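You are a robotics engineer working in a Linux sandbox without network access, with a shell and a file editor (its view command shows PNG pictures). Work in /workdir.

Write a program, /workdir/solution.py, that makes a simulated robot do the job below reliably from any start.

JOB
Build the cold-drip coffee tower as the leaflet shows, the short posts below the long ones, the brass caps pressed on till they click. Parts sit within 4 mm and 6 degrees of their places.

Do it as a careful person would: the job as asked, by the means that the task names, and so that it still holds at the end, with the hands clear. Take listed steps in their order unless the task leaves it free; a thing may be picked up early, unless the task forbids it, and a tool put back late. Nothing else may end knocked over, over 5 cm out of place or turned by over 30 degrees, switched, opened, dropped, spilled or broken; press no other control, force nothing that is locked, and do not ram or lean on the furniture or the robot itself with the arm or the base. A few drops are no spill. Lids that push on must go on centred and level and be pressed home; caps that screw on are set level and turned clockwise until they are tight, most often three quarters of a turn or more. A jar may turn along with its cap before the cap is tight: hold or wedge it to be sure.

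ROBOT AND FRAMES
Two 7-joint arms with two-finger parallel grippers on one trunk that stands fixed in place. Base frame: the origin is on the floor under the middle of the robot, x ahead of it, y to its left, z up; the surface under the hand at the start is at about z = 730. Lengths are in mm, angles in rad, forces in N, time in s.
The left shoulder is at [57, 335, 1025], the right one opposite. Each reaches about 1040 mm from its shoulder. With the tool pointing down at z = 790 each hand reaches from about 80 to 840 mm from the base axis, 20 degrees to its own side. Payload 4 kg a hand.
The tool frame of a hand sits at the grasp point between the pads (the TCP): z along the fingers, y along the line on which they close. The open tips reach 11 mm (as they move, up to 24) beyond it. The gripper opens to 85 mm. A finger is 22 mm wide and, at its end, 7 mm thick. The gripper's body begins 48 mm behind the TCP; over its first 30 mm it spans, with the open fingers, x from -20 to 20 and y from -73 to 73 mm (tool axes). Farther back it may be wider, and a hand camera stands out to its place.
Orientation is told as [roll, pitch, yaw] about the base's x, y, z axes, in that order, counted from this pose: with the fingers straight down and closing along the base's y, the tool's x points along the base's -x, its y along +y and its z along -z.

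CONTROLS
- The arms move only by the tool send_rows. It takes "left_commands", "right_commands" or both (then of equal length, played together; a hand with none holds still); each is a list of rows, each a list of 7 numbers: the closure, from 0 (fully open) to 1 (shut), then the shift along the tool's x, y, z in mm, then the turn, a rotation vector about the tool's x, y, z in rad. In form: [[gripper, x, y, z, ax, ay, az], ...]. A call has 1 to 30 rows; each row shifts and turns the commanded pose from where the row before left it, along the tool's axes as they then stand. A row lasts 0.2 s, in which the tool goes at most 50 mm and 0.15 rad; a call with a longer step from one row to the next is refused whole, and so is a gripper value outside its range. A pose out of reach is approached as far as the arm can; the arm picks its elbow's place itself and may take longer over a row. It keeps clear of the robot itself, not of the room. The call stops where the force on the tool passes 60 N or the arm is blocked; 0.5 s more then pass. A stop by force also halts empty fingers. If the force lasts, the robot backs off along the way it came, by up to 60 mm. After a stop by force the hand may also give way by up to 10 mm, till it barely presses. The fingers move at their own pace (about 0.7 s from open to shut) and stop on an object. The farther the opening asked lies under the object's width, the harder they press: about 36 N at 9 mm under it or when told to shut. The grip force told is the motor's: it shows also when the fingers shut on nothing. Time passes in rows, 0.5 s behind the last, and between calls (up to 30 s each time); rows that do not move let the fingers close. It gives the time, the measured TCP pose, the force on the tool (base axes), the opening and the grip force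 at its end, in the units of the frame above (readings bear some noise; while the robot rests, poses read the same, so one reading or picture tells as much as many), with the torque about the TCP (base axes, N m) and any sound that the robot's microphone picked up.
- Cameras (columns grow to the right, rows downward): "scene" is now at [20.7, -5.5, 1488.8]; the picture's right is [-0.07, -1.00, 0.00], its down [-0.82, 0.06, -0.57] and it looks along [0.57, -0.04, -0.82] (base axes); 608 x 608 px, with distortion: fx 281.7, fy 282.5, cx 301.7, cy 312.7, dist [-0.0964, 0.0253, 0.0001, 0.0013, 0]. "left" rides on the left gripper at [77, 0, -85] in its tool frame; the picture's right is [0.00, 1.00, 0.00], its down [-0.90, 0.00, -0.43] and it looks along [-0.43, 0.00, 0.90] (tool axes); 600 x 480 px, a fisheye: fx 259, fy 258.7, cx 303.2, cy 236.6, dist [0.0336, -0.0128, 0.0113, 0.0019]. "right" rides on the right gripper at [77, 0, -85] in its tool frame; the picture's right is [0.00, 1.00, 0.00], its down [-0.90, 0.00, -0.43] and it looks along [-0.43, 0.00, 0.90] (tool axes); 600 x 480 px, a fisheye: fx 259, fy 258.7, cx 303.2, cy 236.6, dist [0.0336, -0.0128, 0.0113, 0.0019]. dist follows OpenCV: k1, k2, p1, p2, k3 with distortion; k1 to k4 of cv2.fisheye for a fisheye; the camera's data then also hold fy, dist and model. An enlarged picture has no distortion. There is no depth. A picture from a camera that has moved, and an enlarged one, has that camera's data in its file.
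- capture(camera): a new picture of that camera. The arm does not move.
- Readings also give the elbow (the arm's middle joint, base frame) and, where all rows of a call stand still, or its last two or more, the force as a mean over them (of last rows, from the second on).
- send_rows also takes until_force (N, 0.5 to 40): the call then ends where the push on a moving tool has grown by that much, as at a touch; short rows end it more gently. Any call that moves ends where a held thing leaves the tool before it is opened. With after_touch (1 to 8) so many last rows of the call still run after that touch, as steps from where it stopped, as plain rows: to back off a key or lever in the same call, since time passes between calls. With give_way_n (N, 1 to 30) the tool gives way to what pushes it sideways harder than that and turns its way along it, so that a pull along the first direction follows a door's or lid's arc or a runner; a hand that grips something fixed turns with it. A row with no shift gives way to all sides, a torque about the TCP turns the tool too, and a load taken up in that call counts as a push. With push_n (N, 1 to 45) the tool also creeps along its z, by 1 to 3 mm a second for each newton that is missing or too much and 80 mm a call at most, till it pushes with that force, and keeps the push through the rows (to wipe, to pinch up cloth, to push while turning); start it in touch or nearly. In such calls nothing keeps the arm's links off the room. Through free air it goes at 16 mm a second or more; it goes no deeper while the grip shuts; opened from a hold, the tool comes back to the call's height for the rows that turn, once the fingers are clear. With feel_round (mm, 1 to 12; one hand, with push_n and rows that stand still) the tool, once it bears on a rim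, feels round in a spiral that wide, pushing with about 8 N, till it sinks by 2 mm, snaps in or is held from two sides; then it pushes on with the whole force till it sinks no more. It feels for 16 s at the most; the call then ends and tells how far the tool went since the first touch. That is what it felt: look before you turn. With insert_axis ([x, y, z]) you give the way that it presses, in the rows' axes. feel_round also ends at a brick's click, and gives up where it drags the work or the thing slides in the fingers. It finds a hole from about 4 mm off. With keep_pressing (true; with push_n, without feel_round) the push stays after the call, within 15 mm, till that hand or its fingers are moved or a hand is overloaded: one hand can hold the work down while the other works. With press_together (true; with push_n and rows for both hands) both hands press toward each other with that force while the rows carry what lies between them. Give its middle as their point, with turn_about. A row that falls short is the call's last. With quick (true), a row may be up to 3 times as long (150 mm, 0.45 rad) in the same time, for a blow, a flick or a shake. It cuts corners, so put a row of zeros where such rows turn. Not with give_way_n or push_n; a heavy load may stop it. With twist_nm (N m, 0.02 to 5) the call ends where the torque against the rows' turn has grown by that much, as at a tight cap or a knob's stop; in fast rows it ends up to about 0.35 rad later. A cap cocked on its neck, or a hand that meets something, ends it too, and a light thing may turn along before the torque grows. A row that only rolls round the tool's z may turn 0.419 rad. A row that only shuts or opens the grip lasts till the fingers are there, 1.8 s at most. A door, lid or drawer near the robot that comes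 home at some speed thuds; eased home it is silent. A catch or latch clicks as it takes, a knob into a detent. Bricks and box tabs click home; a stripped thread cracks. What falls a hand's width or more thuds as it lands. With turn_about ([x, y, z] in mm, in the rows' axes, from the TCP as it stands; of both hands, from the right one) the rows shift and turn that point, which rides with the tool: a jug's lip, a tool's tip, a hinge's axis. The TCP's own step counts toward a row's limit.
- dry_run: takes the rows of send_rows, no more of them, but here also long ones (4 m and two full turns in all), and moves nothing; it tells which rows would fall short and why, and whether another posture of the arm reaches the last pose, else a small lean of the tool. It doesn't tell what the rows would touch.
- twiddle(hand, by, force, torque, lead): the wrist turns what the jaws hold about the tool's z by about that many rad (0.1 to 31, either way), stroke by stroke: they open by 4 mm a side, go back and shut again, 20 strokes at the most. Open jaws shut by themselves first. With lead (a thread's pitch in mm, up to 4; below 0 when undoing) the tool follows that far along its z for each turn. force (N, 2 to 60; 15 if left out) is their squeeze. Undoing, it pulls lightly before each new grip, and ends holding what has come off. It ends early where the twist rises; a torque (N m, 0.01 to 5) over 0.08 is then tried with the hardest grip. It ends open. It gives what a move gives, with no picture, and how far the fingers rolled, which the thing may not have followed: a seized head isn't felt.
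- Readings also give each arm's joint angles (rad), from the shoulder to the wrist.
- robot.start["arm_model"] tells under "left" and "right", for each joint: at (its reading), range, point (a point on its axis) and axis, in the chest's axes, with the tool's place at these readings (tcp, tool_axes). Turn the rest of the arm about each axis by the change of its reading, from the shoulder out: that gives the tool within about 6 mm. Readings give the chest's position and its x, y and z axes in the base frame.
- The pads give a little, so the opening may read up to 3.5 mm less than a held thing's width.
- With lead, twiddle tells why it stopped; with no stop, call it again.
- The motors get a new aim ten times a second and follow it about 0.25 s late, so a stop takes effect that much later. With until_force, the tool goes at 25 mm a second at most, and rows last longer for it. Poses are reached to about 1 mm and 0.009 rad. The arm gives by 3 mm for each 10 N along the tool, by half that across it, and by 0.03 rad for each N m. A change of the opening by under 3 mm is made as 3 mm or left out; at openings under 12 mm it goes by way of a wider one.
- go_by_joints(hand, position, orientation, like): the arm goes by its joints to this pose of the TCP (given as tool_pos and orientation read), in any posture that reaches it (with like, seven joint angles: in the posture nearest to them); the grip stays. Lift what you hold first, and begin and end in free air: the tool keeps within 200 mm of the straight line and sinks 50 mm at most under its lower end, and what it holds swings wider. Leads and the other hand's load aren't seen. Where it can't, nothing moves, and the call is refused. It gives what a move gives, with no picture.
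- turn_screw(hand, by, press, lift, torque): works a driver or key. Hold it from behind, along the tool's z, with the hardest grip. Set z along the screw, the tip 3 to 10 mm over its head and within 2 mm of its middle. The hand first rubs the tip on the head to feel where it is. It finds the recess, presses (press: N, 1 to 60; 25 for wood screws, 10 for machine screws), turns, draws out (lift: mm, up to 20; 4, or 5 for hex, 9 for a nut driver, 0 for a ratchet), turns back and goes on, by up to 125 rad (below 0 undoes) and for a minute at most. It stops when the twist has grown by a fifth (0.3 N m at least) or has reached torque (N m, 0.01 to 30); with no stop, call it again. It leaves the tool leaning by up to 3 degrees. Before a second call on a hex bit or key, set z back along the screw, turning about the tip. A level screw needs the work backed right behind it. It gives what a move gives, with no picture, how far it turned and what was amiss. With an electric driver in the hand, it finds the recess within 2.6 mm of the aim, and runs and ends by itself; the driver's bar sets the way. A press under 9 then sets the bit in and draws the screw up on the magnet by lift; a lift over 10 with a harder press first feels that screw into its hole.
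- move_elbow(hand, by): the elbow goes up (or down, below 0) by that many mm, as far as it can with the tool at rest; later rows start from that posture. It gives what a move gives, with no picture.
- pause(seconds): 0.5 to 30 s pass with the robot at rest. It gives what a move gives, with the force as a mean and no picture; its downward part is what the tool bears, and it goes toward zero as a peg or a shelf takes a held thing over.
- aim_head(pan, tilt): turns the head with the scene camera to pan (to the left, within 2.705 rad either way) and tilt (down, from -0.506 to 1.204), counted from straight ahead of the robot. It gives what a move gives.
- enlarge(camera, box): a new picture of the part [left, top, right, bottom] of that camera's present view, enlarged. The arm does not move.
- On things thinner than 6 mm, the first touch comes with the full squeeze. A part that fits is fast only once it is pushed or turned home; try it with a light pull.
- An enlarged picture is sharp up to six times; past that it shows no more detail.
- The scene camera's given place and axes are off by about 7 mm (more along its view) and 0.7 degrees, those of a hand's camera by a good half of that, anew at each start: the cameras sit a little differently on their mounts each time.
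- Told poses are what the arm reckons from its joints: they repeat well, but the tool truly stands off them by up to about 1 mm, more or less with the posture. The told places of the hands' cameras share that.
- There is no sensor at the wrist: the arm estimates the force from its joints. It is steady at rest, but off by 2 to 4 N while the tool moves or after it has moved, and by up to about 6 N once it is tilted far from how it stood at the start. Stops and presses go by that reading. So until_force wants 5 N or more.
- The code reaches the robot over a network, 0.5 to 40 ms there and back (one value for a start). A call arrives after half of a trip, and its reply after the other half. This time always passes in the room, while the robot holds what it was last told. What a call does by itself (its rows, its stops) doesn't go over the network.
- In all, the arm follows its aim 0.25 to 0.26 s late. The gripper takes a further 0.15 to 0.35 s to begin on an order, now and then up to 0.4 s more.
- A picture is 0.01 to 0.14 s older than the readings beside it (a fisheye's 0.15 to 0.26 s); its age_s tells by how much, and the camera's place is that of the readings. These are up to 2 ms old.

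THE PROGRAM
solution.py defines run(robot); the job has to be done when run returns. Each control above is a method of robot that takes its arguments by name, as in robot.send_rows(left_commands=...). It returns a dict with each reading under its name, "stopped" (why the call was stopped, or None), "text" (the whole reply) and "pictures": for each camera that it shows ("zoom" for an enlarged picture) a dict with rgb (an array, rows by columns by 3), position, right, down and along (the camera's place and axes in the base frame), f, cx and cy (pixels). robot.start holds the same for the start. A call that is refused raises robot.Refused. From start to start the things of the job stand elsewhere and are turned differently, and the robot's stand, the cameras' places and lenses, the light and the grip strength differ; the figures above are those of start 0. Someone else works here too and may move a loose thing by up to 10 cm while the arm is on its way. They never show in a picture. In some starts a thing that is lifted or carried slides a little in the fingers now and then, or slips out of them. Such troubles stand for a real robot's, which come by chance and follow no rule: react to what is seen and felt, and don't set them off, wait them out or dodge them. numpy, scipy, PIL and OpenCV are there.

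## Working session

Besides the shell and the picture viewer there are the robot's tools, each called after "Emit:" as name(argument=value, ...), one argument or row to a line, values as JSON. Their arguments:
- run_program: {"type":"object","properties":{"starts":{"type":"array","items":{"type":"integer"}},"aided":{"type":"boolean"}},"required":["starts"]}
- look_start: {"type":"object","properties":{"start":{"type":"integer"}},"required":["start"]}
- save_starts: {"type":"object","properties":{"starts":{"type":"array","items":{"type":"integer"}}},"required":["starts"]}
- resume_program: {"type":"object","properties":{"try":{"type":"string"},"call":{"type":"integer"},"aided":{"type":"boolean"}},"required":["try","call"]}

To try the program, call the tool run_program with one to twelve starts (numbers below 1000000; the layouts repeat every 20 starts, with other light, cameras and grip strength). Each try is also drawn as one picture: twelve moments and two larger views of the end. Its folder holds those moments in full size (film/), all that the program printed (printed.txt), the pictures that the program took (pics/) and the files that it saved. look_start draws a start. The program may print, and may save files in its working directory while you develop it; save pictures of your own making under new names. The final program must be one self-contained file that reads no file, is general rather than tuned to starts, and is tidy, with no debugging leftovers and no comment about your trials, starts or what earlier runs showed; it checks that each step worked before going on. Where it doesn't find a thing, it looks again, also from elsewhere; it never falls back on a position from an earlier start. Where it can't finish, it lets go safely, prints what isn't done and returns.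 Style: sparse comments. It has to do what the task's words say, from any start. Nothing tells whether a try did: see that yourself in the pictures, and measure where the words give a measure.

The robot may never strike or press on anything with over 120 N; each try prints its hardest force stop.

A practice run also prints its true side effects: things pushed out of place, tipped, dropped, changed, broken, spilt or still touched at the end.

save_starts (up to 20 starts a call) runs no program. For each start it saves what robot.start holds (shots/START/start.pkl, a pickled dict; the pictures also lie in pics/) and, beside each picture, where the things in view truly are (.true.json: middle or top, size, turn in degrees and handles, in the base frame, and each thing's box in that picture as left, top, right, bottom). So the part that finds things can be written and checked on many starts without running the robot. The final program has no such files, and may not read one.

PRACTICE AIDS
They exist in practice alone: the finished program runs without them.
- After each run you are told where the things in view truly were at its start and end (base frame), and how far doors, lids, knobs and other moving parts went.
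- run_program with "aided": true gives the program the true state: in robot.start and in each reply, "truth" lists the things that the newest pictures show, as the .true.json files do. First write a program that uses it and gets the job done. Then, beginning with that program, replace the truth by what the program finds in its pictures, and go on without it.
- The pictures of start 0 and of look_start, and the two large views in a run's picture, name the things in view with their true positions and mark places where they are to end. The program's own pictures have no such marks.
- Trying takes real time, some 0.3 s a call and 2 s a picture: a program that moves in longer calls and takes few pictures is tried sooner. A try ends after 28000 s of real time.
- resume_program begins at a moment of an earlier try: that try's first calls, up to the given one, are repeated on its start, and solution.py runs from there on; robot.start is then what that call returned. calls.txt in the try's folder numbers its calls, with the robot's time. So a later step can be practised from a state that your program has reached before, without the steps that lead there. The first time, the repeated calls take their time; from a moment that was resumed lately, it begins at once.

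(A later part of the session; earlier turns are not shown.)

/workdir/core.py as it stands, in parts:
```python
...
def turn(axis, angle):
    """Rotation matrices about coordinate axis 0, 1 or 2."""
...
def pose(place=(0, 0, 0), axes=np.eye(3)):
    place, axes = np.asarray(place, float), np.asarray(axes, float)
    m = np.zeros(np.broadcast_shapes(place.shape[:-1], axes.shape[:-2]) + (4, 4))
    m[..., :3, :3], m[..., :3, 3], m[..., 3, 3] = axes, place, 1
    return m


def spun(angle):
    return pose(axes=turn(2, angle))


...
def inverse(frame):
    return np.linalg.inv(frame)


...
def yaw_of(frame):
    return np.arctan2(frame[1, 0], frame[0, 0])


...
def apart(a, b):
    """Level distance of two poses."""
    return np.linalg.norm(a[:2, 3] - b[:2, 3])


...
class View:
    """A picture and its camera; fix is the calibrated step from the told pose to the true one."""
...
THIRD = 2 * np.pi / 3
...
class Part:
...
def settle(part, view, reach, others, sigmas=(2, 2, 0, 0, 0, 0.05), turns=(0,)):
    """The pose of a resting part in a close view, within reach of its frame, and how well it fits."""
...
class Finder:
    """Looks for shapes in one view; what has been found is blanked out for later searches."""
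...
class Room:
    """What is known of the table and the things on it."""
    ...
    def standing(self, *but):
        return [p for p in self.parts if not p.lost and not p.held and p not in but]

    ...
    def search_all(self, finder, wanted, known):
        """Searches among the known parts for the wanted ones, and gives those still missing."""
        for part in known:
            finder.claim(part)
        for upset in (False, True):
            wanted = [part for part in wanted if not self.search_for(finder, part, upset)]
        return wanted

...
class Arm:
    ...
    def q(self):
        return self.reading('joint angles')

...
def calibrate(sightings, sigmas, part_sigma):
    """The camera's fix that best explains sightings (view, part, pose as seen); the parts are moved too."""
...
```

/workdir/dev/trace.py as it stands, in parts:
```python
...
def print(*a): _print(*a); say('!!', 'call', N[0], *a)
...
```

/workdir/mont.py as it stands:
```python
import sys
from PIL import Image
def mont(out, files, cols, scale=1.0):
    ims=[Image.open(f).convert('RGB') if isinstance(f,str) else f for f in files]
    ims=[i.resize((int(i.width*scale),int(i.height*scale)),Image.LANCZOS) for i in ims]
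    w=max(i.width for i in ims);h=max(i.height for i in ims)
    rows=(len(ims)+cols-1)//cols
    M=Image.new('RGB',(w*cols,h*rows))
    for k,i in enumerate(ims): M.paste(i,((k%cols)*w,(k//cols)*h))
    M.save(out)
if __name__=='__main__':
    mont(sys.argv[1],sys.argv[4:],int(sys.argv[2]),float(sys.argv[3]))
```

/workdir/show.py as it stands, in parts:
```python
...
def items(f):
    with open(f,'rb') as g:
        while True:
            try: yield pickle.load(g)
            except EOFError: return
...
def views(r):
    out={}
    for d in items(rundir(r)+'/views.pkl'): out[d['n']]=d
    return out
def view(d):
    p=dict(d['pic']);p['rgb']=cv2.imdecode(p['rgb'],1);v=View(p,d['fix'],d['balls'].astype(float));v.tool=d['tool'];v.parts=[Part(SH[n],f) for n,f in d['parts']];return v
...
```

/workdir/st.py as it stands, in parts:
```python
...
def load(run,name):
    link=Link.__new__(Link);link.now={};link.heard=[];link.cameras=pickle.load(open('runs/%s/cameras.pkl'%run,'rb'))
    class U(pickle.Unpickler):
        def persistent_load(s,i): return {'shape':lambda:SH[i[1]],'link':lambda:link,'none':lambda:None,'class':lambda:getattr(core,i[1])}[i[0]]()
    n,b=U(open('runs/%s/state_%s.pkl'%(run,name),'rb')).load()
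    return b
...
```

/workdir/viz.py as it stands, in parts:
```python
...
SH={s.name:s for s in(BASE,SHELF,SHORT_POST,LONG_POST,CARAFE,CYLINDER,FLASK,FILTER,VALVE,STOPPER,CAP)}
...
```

```bash
cd /workdir && cat src/9_building.py; cat build.sh; cat st.py
```

```text
# ---------------------------------------------------------------- building

@dataclass
class Step:
    shape: Shape
    height: float           # of the part's foot over the table
    depth: float            # how far it goes into or over what takes it
    takers: list            # the steps whose parts take it; BASE for the base
    post: int = None        # which of the three post places it has


STEPS = [Step(CARAFE, 20, 4, [BASE]), *[Step(SHORT_POST, 20, 18, [BASE], k) for k in range(3)],
         Step(SHELF, 120, 28, [1, 2, 3]), Step(CYLINDER, 120, 12, [4]), Step(FILTER, 137, 73, [5]),
         *[Step(LONG_POST, 132, 16, [1 + k], k) for k in range(3)],
         Step(SHELF, 272, 28, [7, 8, 9]), *[Step(CAP, 284, 16, [7 + k], k) for k in range(3)],
         Step(VALVE, 252, 32, [10]), Step(FLASK, 288, 12, [14]), Step(STOPPER, 390, 8, [15])]
ATTEMPTS = 10
# Where a part that sticks is tried next: ahead of the hand and to its left.
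PROBES = [(0, 0), (2, 0), (-2, 0), (0, 2), (0, -2), (4, 0), (-4, 0), (2.5, 2.5), (2.5, -2.5), (-2.5, 2.5), (-2.5, -2.5)]


class Builder:
    def __init__(self, robot):
        self.link, self.room = Link(robot), Room()
        self.arms = left, right = [Arm(self.link, name, self.room) for name in ('left', 'right')]
        left.other, right.other = right, left
        self.surveyor = Surveyor(self.link, self.room, self.arms)
        self.built, self.post_places, self.origin = {BASE: self.room.base}, None, []
        self.done = 0

    # ---- taking

    def approach(self, part, seat, attempt):
        """Brings a hand before the part, measures the part from there and gives the plan that holds."""
        if part.rough:
            self.surveyor.inspect(part)
        for _ in range(4):
            plan, planned = plan_move(self.arms, part, seat, attempt), part.frame
            arm = plan.arm
            arm.travel(plan.posture)
            arm.open_to(plan.grip.opening)
            self.room.confirm(part, *locate(part, arm.look(surround(part, 25)), 20, self.room.standing(part)))
            if np.linalg.norm(rotation_between(planned, part.frame)) < 0.25 \
                    and taking(arm, part, plan.grip, plan.on_part[None])[0][0] < plan.taking_cost + 5:
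                return plan
        raise Trouble(f'the {part.shape.name} looks different from each side')

    def take(self, part, plan):
        """Grips the part before the hand and lifts it."""
        arm, grip = plan.arm, plan.grip
        try:
            arm.move(backed(part.frame @ plan.on_part, 25))
            self.room.confirm(part, *settle(part, arm.look(surround(part, 8)), 3, self.room.standing(part)))
            if not arm.glide(part.frame @ plan.on_part, 6, until_force=8):
                raise Trouble(f'the hand met something on its way to the {part.shape.name}')
            arm.open_to(0)
            view = arm.look(surround(part, 8))
            if abs(arm.gap - grip.width) > 6:
                raise Trouble(f'the fingers did not close on the {part.shape.name}')
            gripped = inverse(view.tool) @ settle(part, view, 3, [], (1.5, 1.5, 0, 0.005, 0.005, 0.03), (-0.04, 0, 0.04))[0]
            arm.load, arm.grip, arm.hold = part, grip, gripped
            self.origin = [] if part.taken else [table_seat(part.frame)]
            part.held = part.taken = True
            arm.move(raised(arm.aim, LIFT), 8)
            self.check_hold(arm, arm.look(surround(part, 12, arm.tool @ arm.hold)))
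        except Trouble:
            if not arm.load:
                part.rough = True
                arm.open_to(grip.opening)
                arm.glide(backed(arm.aim, LEAVE_BACK))
            raise

    def fetch(self, part, seat, attempt):
        """Takes a part for its seat, unless it is on it; if need be, moves a neighbour or turns the part round first."""
        for _ in range(5):
            try:
                plan = self.approach(part, seat, attempt)
            except Cornered:
                part.rough = True
                self.set_aside(blocking(self.arms, part, seat), attempt)
                continue
            if seat.holds(part, 4):
                return plan.arm
            self.take(part, plan)
            if plan.seat is seat:
                return plan.arm
            self.put_down(plan.arm, [plan.seat])
        raise Trouble(f'the {part.shape.name} cannot be taken so that it goes on its seat')

    def set_aside(self, part, attempt):
        plan = self.approach(part, None, attempt)
        self.take(part, plan)
        self.put_down(plan.arm, [plan.seat])

    def check_hold(self, arm, view):
        """Measures how the part sits in the fingers; tells whether it has slid."""
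        shape, believed, closing = arm.load.shape, view.tool @ arm.hold, view.tool[:3, 1]
        pinch = carry(view.tool, UP[None] * (tip_reach(arm.gap) - arm.grip.depth))[0]
        level = pose(pinch, turn(2, np.arctan2(-closing[0], closing[1])))
        in_pads, twist = level_grid(14, 1)[:, [0, 2, 1]] @ level[:3, :3].T, 0.02 * shape.flat
        tilts = level @ pose(axes=turn(1, np.arange(-6, 7) * 0.04)) @ inverse(level) @ believed
        slides = [([believed], np.outer(np.arange(15), -UP), (0, 0.5, 2, 0, 0, 0), 0.05),
                  ([believed], in_pads, (2, 0.5, 2, 0.005, 0.01, twist), 0.1),
                  (tilts, in_pads, (2, 0.5, 2, 0.01, 0.04, twist), 0.15)]
        others = self.room.standing()
        fits = [(believed, rate(shape, believed, [view], others))]
        for frames, shifts, sigmas, doubt in slides:
            frame, fit = refine(shape, search(shape, frames, shifts, view, 1, others)[0], [view], sigmas, level, others)
            fits.append((frame, fit - doubt))
        frame = best_fit(fits)[0]
        arm.hold = inverse(view.tool) @ frame
        return np.abs(carry(frame - believed, shape.balls()[:, :3])).max() > 2

    # ---- setting down

    def aim_at(self, arm, view, goal, seat):
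        """The goal, moved by as much as the view shows the takers to stand off their places."""
        held, offsets, missed = Part(arm.load.shape, view.tool @ arm.hold), [], False
        for taker, nominal in seat.takers:
            others = [*self.room.standing(taker), held]
            if len(outline(taker.shape, taker.frame, view, others)[0]) >= 30:
                frame, fit = settle(taker, view, 5, others, (1, 1, 0, 0, 0, 0.01))
                if fit < 0.6 * taker.shape.convincing:
                    missed = True
                else:
                    taker.frame = frame
                    offsets.append(frame[:3, 3] - nominal[:3, 3] if len(seat.takers) > 1
                                   else (frame @ inverse(nominal) @ goal - goal)[:3, 3])
        if missed and not offsets:
            raise Trouble(f'the seat of the {held.shape.name} is not where it was')
        return shifted(goal, np.mean(offsets, 0) * [1, 1, 0]) if offsets else goal

    def line_up(self, arm, seat):
        """Holds the part just over its seat; gives the pose that it is to reach and by how much the arm misses its aim."""
        part = arm.load
        for _ in range(4):
            cost, q, spins = placing(arm, part, arm.grip, arm.hold, seat)
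            k = (cost + 0.5 * np.abs(q - arm.q).max(1)).argmin()
            if not np.isfinite(cost[k]):
                break
            goal = seat.frame @ spun(spins[k])
            tool, posture = peeking(arm, goal, seat, q[k])
            arm.travel(posture, tool)
            view = arm.look(np.vstack([surround(part, 6, arm.tool @ arm.hold), *[seat.mouth + d for d in level_grid(20, 20)]]))
            if self.check_hold(arm, view):
                continue
            goal = self.aim_at(arm, view, goal, seat)
            arm.move(raised(goal, seat.depth + HOVER) @ inverse(arm.hold))
            arm.jump(raised(goal, seat.depth + 8) @ inverse(arm.hold), arm.q)
            view = arm.look(surround(part, 10, arm.tool @ arm.hold))
            if not self.check_hold(arm, view):
                return goal, (view.tool @ arm.hold - goal)[:3, 3] * [1, 1, 0]
            arm.move(raised(arm.aim, HOVER))
        raise Trouble(f'the {part.shape.name} does not sit in the fingers as it should')

    def lower(self, arm, seat, goal, miss):
        """Lowers the held part, trying again a little to the side where it sticks; tells whether it is seated."""
        heading = turn(2, np.arctan2(arm.aim[1, 2], arm.aim[0, 2]))
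        for probe in PROBES:
            tool = shifted(goal, heading @ [*probe, 0] - 0.7 * miss) @ inverse(arm.hold)
            arm.jump(raised(tool, seat.depth + 4), arm.q)
            arm.glide(raised(tool, -6), 4, until_force=12)
            arm.relax()
            view = arm.look(surround(arm.load, 10, arm.tool @ arm.hold))
            slid = self.check_hold(arm, view)
            height_left = (view.tool @ arm.hold - goal)[2, 3]
            if height_left < min(4, 0.6 * seat.depth):
                return True
            arm.glide(raised(arm.aim, seat.depth + 10 - height_left), 8)
            if slid:
                return False
        raise Trouble(f'the {arm.load.shape.name} stuck on the way to its seat')

    def set_down(self, arm, seat):
        """Sets the held part on its seat and lets go."""
        part = arm.load
        for _ in range(3):
            goal, miss = self.line_up(arm, seat)
            if self.lower(arm, seat, goal, miss):
                part.frame, part.held, arm.load = goal, False, None
                return arm.open_to(arm.grip.opening)
        raise Trouble(f'the {part.shape.name} keeps sliding in the fingers')

    def withdraw(self, arm, part):
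        """Backs the hand away from a part that it has let go, and checks that the part stays."""
        arm.glide(backed(arm.aim, LEAVE_BACK), 10)
        view, others = arm.look(surround(part, 10)), self.room.standing(part)
        frame, fit = refine(part.shape, part.frame, [view], (1, 1, 0, 0, 0, 0.01 * part.shape.flat), others=others)
        self.room.confirm(part, frame, 2 * fit)

    def press_home(self, arm, cap):
        """Presses on a cap with the side of the shut fingers till it clicks."""
        axes, start = arm.aim[:3, :3], arm.aim
        side = -axes[:, 0] * np.sign(axes[2, 0])
        on_top = pose(cap.frame[:3, 3] + (CAP.height + 0.5) * UP - 11 * side - (tip_reach(0) - 14) * axes[:, 2], axes)
        arm.move(raised(start, CAP.height + 4))
        arm.opening = 0
        arm.move(raised(on_top, 6), 4)
        for force in (30, 40):
            if not self.has_clicked():
                arm.glide(raised(on_top, -force), 2.5, until_force=force)
                arm.relax()
        arm.glide(raised(on_top, 10))
        arm.glide(backed(arm.aim, LEAVE_BACK), 10)
        if not self.has_clicked():
            raise Trouble('the cap did not click')

    def has_clicked(self):
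        sounds = [sound for sound in self.link.heard if sound in ('snap', 'click', 'pop')]
        return bool(sounds) and sounds[-1] != 'pop'

    def put_down(self, arm, seats):
        """Sets the load on the first of these seats that the hand can reach, or else on a spare one."""
        part = arm.load
        for seat in seats + sorted(spare_seats(self.room, part), key=lambda seat: seat.cost):
            if placing(arm, part, arm.grip, arm.hold, seat)[0].min() < np.inf:
                self.set_down(arm, seat)
                part.rough = is_lying(seat.frame)
                return arm.glide(backed(arm.aim, LEAVE_BACK), 10)
        raise Trouble(f'there is no seat for the {part.shape.name}')

    def lay_down(self, arm):
        """Lowers a load onto a free spot, however it sits in the fingers, and lets go there."""
        part, balls = arm.load, moved_balls(arm.hold, arm.load.shape.balls())
        tools = np.array([pose(seat.frame[:3, 3] * [1, 1, 0], leaning(heading, lean, spin)) for seat in spare_seats(self.room, part)
                          for heading in SPINS[::2] for lean in (0, 0.4, 0.8, 1.1) for spin in (np.pi, 0)]).reshape(-1, 4, 4)
        tools = raised(tools, TABLE_Z + 30 - (carry(tools, balls[:, :3])[..., 2] - balls[:, 3]).min(-1))
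        cost, q = path_costs(arm, np.stack([tools, raised(tools, -30)], 1), hand_balls(FULL_GAP), arm.obstacles())
        cost += carry(tools @ arm.hold, UP[None] * part.shape.height / 2)[:, 0, 2]
        if not np.isfinite(cost).any():
            raise Trouble(f'there is no room to put the {part.shape.name} down')
        arm.travel(q[cost.argmin()])
        arm.glide(raised(arm.aim, -50), 4, until_force=8)
        arm.relax()
        part.frame, part.held, part.lost, arm.load = arm.tool @ arm.hold, False, True, None
        arm.open_to(arm.gap + 14)
        arm.glide(backed(arm.aim, LEAVE_BACK), 10)

    def put_back(self):
        """Sets what a hand holds where it came from, or else on a free spot of the table."""
        for arm, seats in product(self.arms, (self.origin, [])):
            with suppress(Trouble):
                if arm.load:
                    self.put_down(arm, seats)
        for arm in self.arms:
            if arm.load:
                self.lay_down(arm)

    # ---- the steps

    def nominal(self, number):
        """Where a step's part belongs, given the base as it now stands."""
        if number is BASE:
            return self.room.base.frame
        step = STEPS[number]
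        return self.room.base.frame @ pose(UP * step.height + (0 if step.post is None else self.post_places[step.post]))

    def seat_for(self, number):
        step, frame = STEPS[number], self.nominal(number)
        on_pins = step.shape is SHELF or step.post is not None
        rim = circle(5 if on_pins else step.shape.hull[0][0], step.depth, 8)[0]
        mouth = np.vstack([rim + place for place in POST_PLACES]) if step.shape is SHELF else rim
        return Seat(frame, step.depth, [(self.built[k], self.nominal(k)) for k in step.takers], carry(frame, mouth))

    def choose(self, shape, seat, attempt):
        """A loose part of this shape: one on the seat, else one that was dropped, else the farthest."""
        loose = [p for p in self.room.parts if p.shape is shape and not p.built]
        for part in [p for p in loose if p.lost and (p.taken or all(other.lost for other in loose))][:1]:
            self.surveyor.hunt(part)
        found = sorted([p for p in loose if not p.lost], key=lambda p: (not p.taken, -p.frame[0, 3]))
        if not found:
            raise Trouble(f'the {shape.name} is nowhere to be seen')
        return next((p for p in found if seat.holds(p, 15)), found[attempt // 3 % len(found)])

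    def do_step(self, number, attempt):
        if attempt:
            self.recover()
        seat = self.seat_for(number)
        part = self.choose(STEPS[number].shape, seat, attempt)
        arm = self.fetch(part, seat, attempt)
        try:
            if arm.load:
                self.link.heard = []
                self.set_down(arm, seat)
            (self.press_home if part.shape is CAP else self.withdraw)(arm, part)
        except Trouble:
            if part.lost and apart(part.frame, seat.frame) < 15:
                self.room.put(part, seat.frame, rough=True)
            raise
        part.built, self.built[number] = True, part

    def recover(self):
        """Lets things come to rest, frees the hands and looks at the table and the tower again."""
        self.link.call('pause', seconds=1.5)
        base, was_holding = self.room.base.frame, any(arm.load for arm in self.arms)
        self.put_back()
        self.surveyor.find_base()
        if was_holding or self.room.base.frame is not base:
            self.surveyor.measure_base()

    def get_ready(self, attempt):
        for arm in self.arms if self.room.table is None else ():
            arm.jump(forward(arm.side, arm.rest)[0], arm.rest)
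        self.surveyor.get_ready()
        self.post_places = POST_PLACES[np.argsort(-carry(self.room.base.frame, POST_PLACES)[:, 0])]
        if any(part.lost for part in self.room.parts):
            with suppress(Trouble):
                self.surveyor.survey(self.room.parts)

    def build(self):
        persist(self.get_ready)
        while self.done < len(STEPS):
            persist(partial(self.do_step, self.done))
            self.done += 1

    def stand_clear(self):
        """Puts back what a hand still holds and takes the hands away."""
        for action in (self.put_back, *[arm.park for arm in self.arms]):
            with suppress(Trouble):
                action()


def persist(action):
    """Tries an action till it works, telling it how many attempts have failed."""
    for attempt in range(ATTEMPTS):
        try:
            return action(attempt)
        except Trouble as trouble:
            print(f'Trouble: {trouble}.')
    raise Trouble(f'{ATTEMPTS} attempts at a step failed')


def run(robot):
    builder = Builder(robot)
    try:
        builder.build()
        print('The tower is built.')
    except Trouble as trouble:
        print(f'Stopped: {trouble}. Not in place:', ', '.join(step.shape.name for step in STEPS[builder.done:]))
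    builder.stand_clear()
#!/bin/bash
cd /workdir; cat src/[0-9]*.py > core.py; cp core.py solution.py
for d in "$@"; do cat dev/$d.py >> solution.py; done
python3 -m py_compile solution.py
"""load(run,name) -> builder with a dummy link"""
from viz import *
import core, pickle
np.set_printoptions(precision=2,suppress=True,linewidth=200)
def load(run,name):
    link=Link.__new__(Link);link.now={};link.heard=[];link.cameras=pickle.load(open('runs/%s/cameras.pkl'%run,'rb'))
    class U(pickle.Unpickler):
        def persistent_load(s,i): return {'shape':lambda:SH[i[1]],'link':lambda:link,'none':lambda:None,'class':lambda:getattr(core,i[1])}[i[0]]()
    n,b=U(open('runs/%s/state_%s.pkl'%(run,name),'rb')).load()
    return b
def put(arm,q,gap=30):
    T=forward(arm.side,q)[0];n=arm.link.now
    n[arm.name+'_tool_pos']=T[:3,3];n[arm.name+'_orientation']=Rotation.from_matrix(T[:3,:3]@FINGERS_DOWN).as_euler('xyz');n[arm.name+'_joint angles']=q;n[arm.name+'_finger_gap']=gap
```

```bash
cd /workdir && cat t32.py; cat dev/trace.py; cat show.py; cat t4.py; ls runs | tail -30
```

```text
from st import *
from show import views,view,items,rundir
import sys,glob
ims=[]
for run in sys.argv[1:]:
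    run=rundir(run).split('/')[-1];b=load(run,'0');F,h=b.room.table
    sc=[d for d in items('runs/%s/views.pkl'%run) if d['arm']=='scene'][:3][-1];v=view(sc);v=View(v.picture,b.surveyor.scene_fix)
    im=np.uint8(v.picture['rgb']).copy()
    c=np.array([[1,1,0],[1,-1,0],[-1,-1,0],[-1,1,0]])*[*h,0]
    cv2.polylines(im,[v.project(carry(F,c)).astype(np.int32)],True,(255,255,0),1)
    print(run,F[:2,3].round(),'yaw %.1f'%np.degrees(yaw_of(F)),h.round(),'fix',b.surveyor.scene_fix[:3].round(),np.degrees(b.surveyor.scene_fix[3:]).round(1))
    ims.append(Image.fromarray(im))
from mont import mont as M
M('my/a.png',ims[:4],2,0.5)


# ================= development harness
import pickle, sys, traceback, os
np.set_printoptions(precision=1, suppress=True, linewidth=200)
cv2.setNumThreads(1)
SPENT = {}; T0 = time.time()
LOG = open('log.txt', 'w'); N = [0]; WORLD = []; TRUTH = [[]]; B = [None]; QUIET = [0]
def say(*a): _print(*a, file=LOG, flush=True)
_print = print
def print(*a): _print(*a); say('!!', 'call', N[0], *a)
def watch(truth):
    things = truth['things'] if isinstance(truth, dict) else truth
    TRUTH[0] = things
    held = [a for a in B[0].arms if a.load] if B[0] else []
    for o in things:
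        c = np.array(o['centre'], float)
        if any(a.load.shape.name == o['name'] and np.linalg.norm(a.tool[:3, 3] - c) < 110 for a in held): continue
        d = [np.linalg.norm(c - w) for n, w in WORLD if n == o['name']]
        if not d or min(d) > 3:
            WORLD.append((o['name'], c))
            if d and N[0] > 15: say('    TRUE new place #%d' % N[0], o['name'], c, 'tilt', o.get('tilt'), 'from nearest %.0f' % min(d))
def true_error(shape, frame):
    m = Part(shape, frame).middle; os_ = [o for o in TRUTH[0] if o['name'] == shape.name]
    if not os_: return ''
    o = min(os_, key=lambda o: np.linalg.norm(m - o['centre']))
    return 'ERR %s tilt %s/%.0f' % (m - o['centre'], o.get('tilt'), np.degrees(np.arccos(np.clip(frame[2, 2], -1, 1))))
_call = Link.call
def call(self, control, **k):
    t0 = time.time()
    try: r = _call(self, control, **k)
    except Refusal as e:
        say('!! REFUSED', N[0], e, str(k)[:400], 'q', self.now.get(k.get('hand', 'left') + '_joint angles')); raise
    N[0] += 1; SPENT[control] = SPENT.get(control, 0) + np.array([1, time.time() - t0])
    if r.get('truth') and control in ('capture', 'enlarge'):
        try: watch(r['truth'])
        except Exception as e: say('watch failed', e, str(r['truth'])[:300])
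    extra = [l for l in r['text'].split('\n') if 'heard' in l]
    if control in ('send_rows', 'go_by_joints'):
        h = k.get('hand') or ('left' if 'left_commands' in k else 'right')
        rows = k.get(h + '_commands'); opts = {a: b for a, b in k.items() if a not in ('hand', 'position', 'orientation', 'like', 'insert_axis') and 'commands' not in a}
        say('  #%d t%.0f' % (N[0], r['clock']), h[0], ('rows%d %s %s' % (len(rows), np.sum(rows, 0)[1:4].round(1), list(opts.values()) or '')) if rows else 'joints',
            'at', np.array(r[h + '_tool_pos']), 'F', np.array(r[h + '_ft_force']).round(), 'gap', r[h + '_finger_gap'], 'g%.0f' % r[h + '_grasp_force'], ('STOP ' + r['stopped'].split('): ')[-1][:70]) if r['stopped'] else '', extra or '')
    elif extra: say('  #%d' % N[0], control, extra)
    return r
Link.call = call
def keep(v, room, **more):
    v.n = N[0]; p = dict(v.picture); p['rgb'] = cv2.imencode('.jpg', np.uint8(p['rgb']), [cv2.IMWRITE_JPEG_QUALITY, 90])[1]
    with open('views.pkl', 'ab') as f:
        pickle.dump(dict(n=N[0], pic=p, balls=np.float32(v.balls), parts=[(q.shape.name, q.frame) for q in room.standing()], truth=TRUTH[0], **more), f)
    return v
_look = Arm.look
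def look(self, *a, **k):
    v = _look(self, *a, **k)
    return keep(v, self.room, arm=self.name, fix=self.fix, tool=v.tool, gap=self.gap, load=self.load and self.load.shape.name, hold=self.hold)
Arm.look = look
_scene_view = Surveyor.scene_view
def scene_view(self):
    v = keep(_scene_view(self), self.room, arm='scene', fix=self.scene_fix, tool=None, gap=0, load=None, hold=None); say('  SCENE', v.n); return v
Surveyor.scene_view = scene_view
_take_stock = Room.take_stock
def take_stock(self, view, **k):
    before = [(p.frame, p.lost) for p in self.parts]; t = time.time(); _take_stock(self, view, **k)
    say('  STOCK %.0fs' % (time.time() - t), [p.shape.name + (' LOST' if p.lost else ' %s%s' % (p.middle.round(), ' lying' * int(is_lying(p.frame))))
                                            for p, (f, l) in zip(self.parts, before) if p.lost or (p.frame is not f and (f is not None or N[0] > 60))])
Room.take_stock = take_stock
def note(view, shape, frame, f, fit, tag='fit'):
    say('    ' + tag, getattr(view, 'n', 0), shape.name, f[:3, 3], 'moved', f[:3, 3] - frame[:3, 3], 'rot', np.degrees(frame[:3, :3] @ rotation_between(frame, f)), fit if isinstance(fit, str) else '%.2f' % fit, true_error(shape, f))
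    with open('fits.pkl', 'ab') as g: pickle.dump(([getattr(view, 'n', 0)], shape.name, frame, f, fit), g)
FITS = []
_rate = rate
def rate(*a):
    r = _rate(*a); FITS.append(r); return r
_refine = refine
def refine(shape, frame, view, *a, **k):
    f, fit = _refine(shape, frame, view, *a, **k)
    if not QUIET[0]: note(view[0], shape, frame, f, fit)
    return f, fit
def quiet(fn):
    def g(part, view, *a, **k):
        QUIET[0] += 1; f, fit = fn(part, view, *a, **k); QUIET[0] -= 1
        if not QUIET[0]: note(view, part.shape, part.frame, f, fit, fn.__name__)
        return f, fit
    return g
settle, locate = quiet(settle), quiet(locate)
_pin_down = pin_down
def pin_down(part, views, others, obstacles):
    t = time.time(); QUIET[0] += 1; f, fit = _pin_down(part, views, others, obstacles); QUIET[0] -= 1
    note(views[0], part.shape, part.frame, f, fit, '!! PIN %s %.0fs' % ([v.n for v in views], time.time() - t))
    with open('pins.pkl', 'ab') as g:
        pickle.dump(dict(ns=[v.n for v in views], name=part.shape.name, frame=part.frame, found=f, fit=fit, truth=TRUTH[0],
                         others=[(q.shape.name, q.frame) for q in others], boxes=obstacles.boxes, cylinders=obstacles.cylinders), g)
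    return f, fit
_check_hold = Builder.check_hold
def check_hold(self, arm, view):
    before = view.tool @ arm.hold; QUIET[0] += 1; FITS.clear(); r = _check_hold(self, arm, view); QUIET[0] -= 1
    note(view, arm.load.shape, before, view.tool @ arm.hold, ' '.join('%.2f' % f for f in FITS), 'SLID' if r else 'hold'); return r
Builder.check_hold = check_hold
_set_down = Builder.set_down
def set_down(self, arm, seat):
    p = arm.load; _set_down(self, arm, seat); say('  SEATED', p.shape.name, 'left %.1f' % ((arm.tool @ arm.hold)[2, 3] - p.frame[2, 3]), 'off nominal', (p.frame - seat.frame)[:2, 3])
Builder.set_down = set_down
_calibrate = calibrate
def calibrate(*a):
    r = _calibrate(*a); say('CAL', r[0][:3], np.degrees(r[0][3:]), 'err %.2f' % r[2], len(a[0]), [(p.shape.name, f[:2, 3], round(float(np.degrees(yaw_of(f))), 1)) for p, f in r[1].items()]); return r
_plan_move = plan_move
def plan_move(arms, part, *a, **k):
    t = time.time(); p = _plan_move(arms, part, *a, **k); T = part.frame @ p.on_part
    say('PLAN', part.shape.name, part.frame[:3, 3].round(), p.arm.name, 'cost %.1f w%d lean %d head %d' % (p.cost, p.grip.width, round(np.degrees(np.arccos(-p.on_part[2, 2]))), np.degrees(np.arctan2(T[1, 2], T[0, 2]))), '' if p.seat.takers else 'SPARE %s tilt %.0f' % (p.seat.frame[:2, 3].round(), np.degrees(tilt_of(p.seat.frame))), '%.0fs' % (time.time() - t))
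    return p
SHAPES = {s.name: s for s in (BASE, SHELF, SHORT_POST, LONG_POST, CARAFE, CYLINDER, FLASK, FILTER, VALVE, STOPPER, CAP)}
def save(b, name):
    class P(pickle.Pickler):
        def persistent_id(s, o):
            if isinstance(o, Shape): return ('shape', o.name)
            if o is b.link: return ('link', 0)
            if isinstance(o, View) or (isinstance(o, dict) and 'rgb' in o): return ('none', 0)
            if isinstance(o, type) and globals().get(o.__name__) is o and o.__module__ == Part.__module__: return ('class', o.__name__)
    with open('state_%s.pkl' % name, 'wb') as f: P(f).dump((N[0], b))
    say('STATE', name, 'call', N[0], 'real %.0f' % (time.time() - T0))
def load(robot, path):
    link = Link.__new__(Link); link.robot = robot; link.now = dict(robot.start); link.heard = []
    link.cameras = pickle.load(open(os.path.dirname(path) + '/cameras.pkl', 'rb'))
    class U(pickle.Unpickler):
        def persistent_load(s, i): return {'shape': lambda: SHAPES[i[1]], 'link': lambda: link, 'none': lambda: None, 'class': lambda: globals()[i[1]]}[i[0]]()
    N[0], b = U(open(path, 'rb')).load()
    return b
_do_step = Builder.do_step
def do_step(self, number, attempt):
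    save(self, '%d%s' % (number, '_%d' % attempt if attempt else '')); return _do_step(self, number, attempt)
Builder.do_step = do_step
def resumed(robot): return None
_run, _Builder = run, Builder
def run(robot):
    b = resumed(robot)
    if b:
        b.get_ready = lambda attempt: b.__dict__.pop('get_ready')
    b = B[0] = b or _Builder(robot)
    pickle.dump({k: dict(p, rgb=np.zeros_like(p['rgb'][..., :3]) + 9) for k, p in b.link.cameras.items()}, open('cameras.pkl', 'wb'))
    _Builder.__new__ = staticmethod(lambda c, *a: b if a else object.__new__(c)); _Builder.__init__ = lambda s, r: None
    try: _run(robot)
    except Exception: traceback.print_exc(file=sys.stdout); traceback.print_exc(file=LOG)
    say('END real %.0f' % (time.time() - T0), 'clock', b.link.now.get('clock'), {k: v.round().tolist() for k, v in SPENT.items()})
"""show.py RUN n n n ... : draws the fits on those views (n+ = no overlay)"""
from viz import *
import sys,glob
def items(f):
    with open(f,'rb') as g:
        while True:
            try: yield pickle.load(g)
            except EOFError: return
def rundir(r): return sorted(glob.glob('/workdir/runs/%s*'%r))[-1]
def views(r):
    out={}
    for d in items(rundir(r)+'/views.pkl'): out[d['n']]=d
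    return out
def view(d):
    p=dict(d['pic']);p['rgb']=cv2.imdecode(p['rgb'],1);v=View(p,d['fix'],d['balls'].astype(float));v.tool=d['tool'];v.parts=[Part(SH[n],f) for n,f in d['parts']];return v
if __name__=='__main__':
    V=views(sys.argv[1]);F=list(items(rundir(sys.argv[1])+'/fits.pkl'));ims=[]
    for a in sys.argv[2:]:
        n=int(a.strip('+'));v=view(V[n]);ps=[Part(SH[f[1]],f[3]) for f in F if n in f[0]] if '+' not in a else []
        oth=[p for p in v.parts if not any(q.shape is p.shape and np.linalg.norm(q.frame[:3,3]-p.frame[:3,3])<30 for q in ps)]
        ims.append(draw(v,ps,oth+ps,stretch=True))
    mont('my/a.png',ims,min(3,len(ims)))
from viz import *
import time,sys
ims=[];cv2.setNumThreads(1)
for s in map(int,sys.argv[1:]):
    log=pickle.load(open(f'runs/007_start{s}/log.pkl','rb'))
    R=Room();R.furnish(View(log[0],np.zeros(6)));t=time.time()
    v=View(stitch(log[1:]),np.zeros(6));R.take_stock(v);tr=truth(s);t1=time.time()-t
    b=[p for p in tr if p.shape is BASE][0];off=b.frame[:3,3]-R.base.frame[:3,3]
    out=[]
    for p in tr:
        c=[q for q in R.standing() if q.shape is p.shape]
        if not c: out.append(p.shape.name+' missing');continue
        q=min(c,key=lambda q:np.linalg.norm(q.middle+off-p.middle));d=np.linalg.norm(q.middle+off-p.middle)
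        dy=(np.degrees(yaw_of(q.frame)-yaw_of(p.frame))+60)%120-60 if p.shape in(BASE,SHELF) else np.degrees(np.arccos(np.clip(p.frame[:3,2]@q.frame[:3,2],-1,1)))
        if d>12 or abs(dy)>4: out.append('%s d%d a%d'%(p.shape.name,d,dy))
    out.append('valve z%d'%[p for p in R.parts if p.shape is VALVE][0].frame[2,3]);fr=[p.frame for p in R.parts];t=time.time();R.take_stock(v)
    print(s,len(R.standing()),out,'again',[p.shape.name for p,f in zip(R.parts,fr) if p.frame is not f or p.lost],round(t1),round(time.time()-t))
    im=np.array(draw(v,R.standing(),stretch=True))
    for F,h,z in((R.block,BLOCK_HALF,38),(R.rack,RACK_HALF,14)):
        cv2.polylines(im,[v.project(carry(F,np.array([[1,1,1],[1,-1,1],[-1,-1,1],[-1,1,1]])*[*h[:2],z])).astype(np.int32)],True,(255,255,0),2)
    ims.append(Image.fromarray(im).crop((0,150,1676,900)))

017_start31
018_start32
018_start33
018_start34
018_start36
019_start37
019_start38
019_start39
019_start40
020_start41
020_start42
020_start43
020_start44
021_start45
021_start46
021_start47
021_start48
021_start49
021_start50
021_start51
021_start52
022_start53
022_start54
022_start55
022_start56
022_start57
022_start58
022_start59
022_start60
023_start57
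```

```bash
cd /workdir && cat > t33.py <<'EOF'
"""scene calibration on logged runs: data"""
from st import *
from show import views,view,items,rundir
import sys,glob,re
def scene(run):
    sc=[]
    for d in items('runs/%s/views.pkl'%run):
        if d['arm']=='scene':
            sc.append(d)
            if len(sc)==2: break
    return sc
def anchors(run):
    l=[l for l in open('runs/%s/log.txt'%run) if l.startswith('CAL')][0]
    return [Part(SH[n],pose([float(x),float(y),730],turn(2,np.radians(float(a))))) for n,x,y,a in re.findall(r"\('([a-z ]+)', array\(\[\s*(\S+?)\s*,\s*(\S+?)\s*\]\), (\S+?)\)",l)]
if __name__=='__main__':
  data={}
  for run in sorted(r.split('/')[-1] for r in glob.glob('runs/02[012]_*')+glob.glob('runs/01[78]_*')):
    d0,d=scene(run);b=load(run,'0');R=Room();R.table,R.leaflet=b.room.table,b.room.leaflet
    v=view(d0);f=Finder(v,R.table,R.leaflet);W=[p for p in R.parts if p.shape.flat];R.search_all(f,W,[])
    A=anchors(run);first=[min([q.frame for q in R.standing() if q.shape is p.shape],key=lambda f:apart(f,p.frame)) for p in A]
    data[run]=(d,[(p.shape.name,p.frame,f) for p,f in zip(A,first)],d['truth']);print(run,[(f-p.frame)[:2,3].round() for p,f in zip(A,first)],flush=True)
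  pickle.dump(data,open('my/scenes.pkl','wb'));print(len(data))
EOF
time python3 t33.py; grep -h CAL runs/02[012]*/log.txt | awk 'NR%3==2' | cut -c1-60
```

```text
017_start28 [array([ 0., -7.]), array([  0., -11.]), array([ 1., -5.])]
017_start29 [array([ 0., 17.]), array([-1., 18.]), array([ 3., 18.])]
017_start30 [array([-2.,  6.]), array([0., 6.]), array([-5.,  8.])]
017_start31 [array([ -4., -20.]), array([ -3., -22.]), array([ -3., -20.])]
018_start32 [array([ 6., -9.]), array([10., -9.]), array([ 2., -9.])]
018_start33 [array([-7.,  9.]), array([-6., 10.]), array([-8.,  8.])]
018_start34 [array([ 0., 10.]), array([ 1., 11.]), array([-1.,  9.])]
018_start36 [array([  5., -11.]), array([  4., -16.]), array([11., -9.])]
020_start41 [array([27., -4.]), array([27., -8.]), array([31., -3.])]
020_start42 [array([-4.,  2.]), array([-10.,   5.]), array([2., 2.])]
020_start43 [array([ 1., -4.]), array([ 2., -0.]), array([ 3., -7.])]
020_start44 [array([14., -5.]), array([ 15., -10.]), array([21., -3.])]
021_start45 [array([-2., -8.]), array([ 2., -8.]), array([-5., -8.])]
021_start46 [array([ 6., -5.]), array([ 9., -6.]), array([11., -5.])]
021_start47 [array([6., 0.]), array([3., 5.]), array([ 4., -6.])]
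021_start48 [array([-15., -22.]), array([-14., -20.]), array([-19., -26.])]
021_start49 [array([-10., -10.]), array([-11., -13.]), array([-10., -12.])]
021_start50 [array([5., 4.]), array([8., 4.]), array([2., 4.])]
021_start51 [array([1., 7.]), array([3., 7.]), array([ 6., 12.])]
021_start52 [array([ -7., -18.]), array([-10., -15.]), array([ -5., -23.])]
022_start53 [array([-1., 10.]), array([ 1., 14.]), array([-3.,  9.])]
022_start54 [array([-15.,   6.]), array([-15.,   6.]), array([-15.,   9.])]
022_start55 [array([ 3., 11.]), array([ 8., 13.]), array([-2., 10.])]
022_start56 [array([0., 5.]), array([-6.,  5.]), array([5., 4.])]
022_start57 [array([30.,  1.]), array([28., -6.]), array([29.,  8.])]
022_start58 [array([ 8., -4.]), array([ 7., -6.]), array([ 8., -2.])]
022_start59 [array([-4.,  4.]), array([-2.,  5.]), array([-4., -2.])]
022_start60 [array([ 8., 11.]), array([ 6., 14.]), array([ 9., 11.])]
28
CAL [ 3.4 25.9 -8.5] [ 0.1 -0.5 -0.4] err 0.52 3 [('tower ba
CAL [ 4.6 -4.3 -1.2] [-0.1 -0.1 -1.2] err 0.20 3 [('tower ba
CAL [  2.1  -5.2 -13. ] [-0.4 -0.3 -0.2] err 0.63 3 [('tower
CAL [ 0.5 -3.6 -0.4] [-0.9 -0.3 -0.7] err 0.83 3 [('tower ba
CAL [-3.9 -1.5  1. ] [-0.  -0.2  0.6] err 0.17 3 [('tower ba
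CAL [-3.  -4.1 -3. ] [-0.6 -0.1  0.1] err 0.29 3 [('tower ba
CAL [  3.3  -9.2 -22. ] [-0.7 -0.2  0.1] err 0.85 3 [('tower
CAL [-12.8 -18.6   1. ] [-0.2 -0.5  0.6] err 0.50 3 [('tower
CAL [-1.4 -3.8  6.7] [ 0.2 -0.5 -0.3] err 0.12 3 [('tower ba
CAL [-1.   1.7 -3.2] [-0.1  0.3  0.5] err 0.12 3 [('tower ba
CAL [5.1 5.4 6.5] [ 0.2  0.2 -0.3] err 0.36 3 [('tower base'
CAL [-11.1 -16.2 -12.4] [-0.6 -0.4 -0.4] err 0.83 3 [('tower
CAL [ 2.2 -9.1 -7.6] [-0.5  0.5  0.4] err 0.24 3 [('tower ba
CAL [-0.8 -2.6 14. ] [0.5 0.5 0.1] err 0.21 3 [('tower base'
CAL [ 1.7  1.  -7.2] [-0.1  0.5  1. ] err 0.23 3 [('tower ba
CAL [ 6.3  0.7 -6.1] [ 0.  -0.1 -0.7] err 0.32 3 [('tower ba
CAL [ 5.4 54.3 20.3] [ 1.9 -0.2 -0.2] err 1.55 3 [('tower ba
CAL [-4.8 17.7  2.5] [ 0.7  0.1 -0. ] err 0.20 3 [('tower ba
CAL [ 4.5  1.9 -5.5] [ 0.2 -0.2  0.4] err 0.47 3 [('tower ba
CAL [ 4.4  1.9 -8.8] [-0.3  0.4 -0.3] err 0.18 3 [('tower ba
real	2m18.133s
user	2m22.983s
sys	0m4.435s
```

```bash
cd /workdir && cat > t34.py <<'EOF'
from st import *
from show import view
import sys
np.set_printoptions(precision=1)
data=pickle.load(open('my/scenes.pkl','rb'))
for run,(d,anc,truth) in data.items():
    v=view(d);pic=v.picture;A=[Part(SH[n],f) for n,f,_ in anc];fix=np.zeros(6);out=[]
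    start={p:a[2] for p,a in zip(A,anc)}
    for it in range(3):
        v=View(pic,fix);S=[];fits=[]
        for p in A:
            seen,fit=settle(Part(p.shape,start[p] if it==0 else p.frame),v,5,[],(3,3,3,0,0,0.05) )
            fits.append(fit);S.append((v,p,seen@spun(THIRD*np.round(yaw_of(inverse(seen)@p.frame)/THIRD))))
        fix,_,err=calibrate(S,np.array([7,7,20,.012,.012,.012]),0.01);out.append('%.2f/%.2f'%(min(fits),err))
    v=View(pic,fix)
    print(run,out,fix[:3],np.degrees(fix[3:]),'eye shift',v.eye-v.told[:3,3],flush=True)
EOF
time python3 t34.py
```

```text
017_start28 ['0.79/0.10', '0.79/0.10', '0.79/0.10'] [ 1.6 -0.9 10.5] [-0.1 -0.6 -0.2] eye shift [ 7.1 -1.6 -7.8]
017_start29 ['0.86/0.20', '0.86/0.05', '0.86/0.09'] [ 4.  -3.8 -1.5] [-0.3  0.8 -0.3] eye shift [ 2.1 -4.   3.5]
017_start30 ['0.87/0.06', '0.87/0.04', '0.87/0.04'] [-5.3  0.1  7.7] [0.2 0.6 0.5] eye shift [ 4.6  5.3 -6.2]
017_start31 ['0.78/0.15', '0.78/0.07', '0.78/0.12'] [-4.5 -0.3 10.9] [ 0.2 -0.9 -0.1] eye shift [ 6.9  4.5 -8.4]
018_start32 ['0.81/0.17', '0.82/0.10', '0.82/0.08'] [-6.4  2.3 -3.5] [-0.2 -0.2  0.7] eye shift [-3.9  6.4  1.4]
018_start33 ['0.74/0.10', '0.75/0.05', '0.74/0.06'] [ 1.5 -1.9 -0.2] [0.2 0.4 0.1] eye shift [ 1.4 -1.5  1.3]
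018_start34 ['0.68/0.08', '0.69/0.08', '0.69/0.08'] [ 4.3 -1.6 -3.8] [-0.1  0.3  0.1] eye shift [-1.  -4.3  4. ]
018_start36 ['0.65/0.10', '0.64/0.07', '0.64/0.06'] [ 2.5 -1.3  4.5] [-0.3 -0.8 -0.8] eye shift [ 3.8 -2.5 -2.8]
020_start41 ['0.77/0.28', '0.78/0.12', '0.79/0.09'] [ 4.3  3.8 -5.8] [-1.1 -0.6 -0.2] eye shift [-6.5 -4.3  2.3]
020_start42 ['0.73/0.18', '0.73/0.06', '0.73/0.07'] [ 0.8 -4.7 -2.7] [-0.1  0.1 -1.2] eye shift [ 2.1 -0.9  5. ]
020_start43 ['0.86/0.07', '0.85/0.10', '0.85/0.10'] [  0.8  -0.7 -15.8] [-0.2 -0.2 -0.2] eye shift [-9.  -0.7 12.9]
020_start44 ['0.83/0.26', '0.86/0.07', '0.86/0.05'] [ 0.9 -0.2  3.5] [-0.7 -0.3 -0.6] eye shift [ 2.2 -0.9 -2.7]
021_start45 ['0.85/0.18', '0.87/0.04', '0.87/0.03'] [ 1.9 -2.1  0.5] [-0.1 -0.6  0.6] eye shift [ 2.  -1.9  0.9]
021_start46 ['0.62/0.18', '0.60/0.07', '0.60/0.07'] [-2.5 -5.1 -1.1] [-0.6 -0.1  0.1] eye shift [3.4 2.5 4. ]
021_start47 ['0.86/0.10', '0.86/0.04', '0.86/0.07'] [  3.1   4.5 -24.4] [-0.  -0.2 -0. ] eye shift [-18.4  -3.   16.6]
021_start48 ['0.79/0.22', '0.79/0.08', '0.79/0.09'] [-10.3  -8.3  -3.2] [ 0.3 -0.7  0.6] eye shift [ 4.7 10.3  7.5]
021_start49 ['0.87/0.10', '0.87/0.05', '0.86/0.07'] [ 0.7 -1.5  6.5] [ 0.4 -0.6 -0.3] eye shift [ 5.2 -0.7 -4.3]
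021_start50 ['0.87/0.12', '0.87/0.08', '0.86/0.08'] [ 1.  -4.  -3.9] [-0.4  0.2  0.5] eye shift [ 0.8 -1.   5.6]
021_start51 ['0.78/0.16', '0.81/0.07', '0.80/0.03'] [-2.4 -0.3 10.1] [-0.1  0.6 -0.3] eye shift [ 6.4  2.4 -7.9]
021_start52 ['0.81/0.10', '0.80/0.05', '0.80/0.08'] [ -9.5  -0.  -13.4] [ 0.3 -0.5 -0.4] eye shift [-8.1  9.5 10.7]
022_start53 ['0.74/0.12', '0.72/0.05', '0.74/0.05'] [ -4.3  -6.8 -11. ] [-0.4  0.8  0.4] eye shift [-1.3  4.3 12.9]
022_start54 ['0.68/0.28', '0.68/0.06', '0.68/0.08'] [-5.7  0.9 15.3] [0.8 0.7 0.1] eye shift [  8.6   5.6 -12.8]
022_start55 ['0.77/0.09', '0.76/0.03', '0.76/0.03'] [ 4.1  2.7 -9.2] [-0.1  0.3  0.9] eye shift [-7.7 -4.1  5.6]
022_start56 ['0.65/0.13', '0.65/0.06', '0.66/0.06'] [  4.   -1.2 -10.1] [-0.1  0.1 -0.8] eye shift [-5.2 -4.   8.8]
022_start57 ['0.45/1.35', '0.63/0.39', '0.72/0.40'] [ 0.3 16.1 32.5] [-0.1  0.3  0.1] eye shift [  6.9  -0.3 -35.7]
022_start58 ['0.86/0.09', '0.86/0.08', '0.86/0.07'] [0.2 0.8 4.7] [-0.3 -0.2  0.1] eye shift [ 2.2 -0.2 -4.3]
022_start59 ['0.87/0.11', '0.87/0.08', '0.87/0.04'] [ 5.7 -0.9 -9.3] [ 0.  -0.2  0.4] eye shift [-4.9 -5.7  7.9]
022_start60 ['0.80/0.20', '0.80/0.08', '0.81/0.07'] [ -3.7   0.7 -11.2] [-0.4  0.9 -0.2] eye shift [-7.4  3.7  8.5]
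real	4m33.573s
user	4m15.087s
sys	0m15.233s
```

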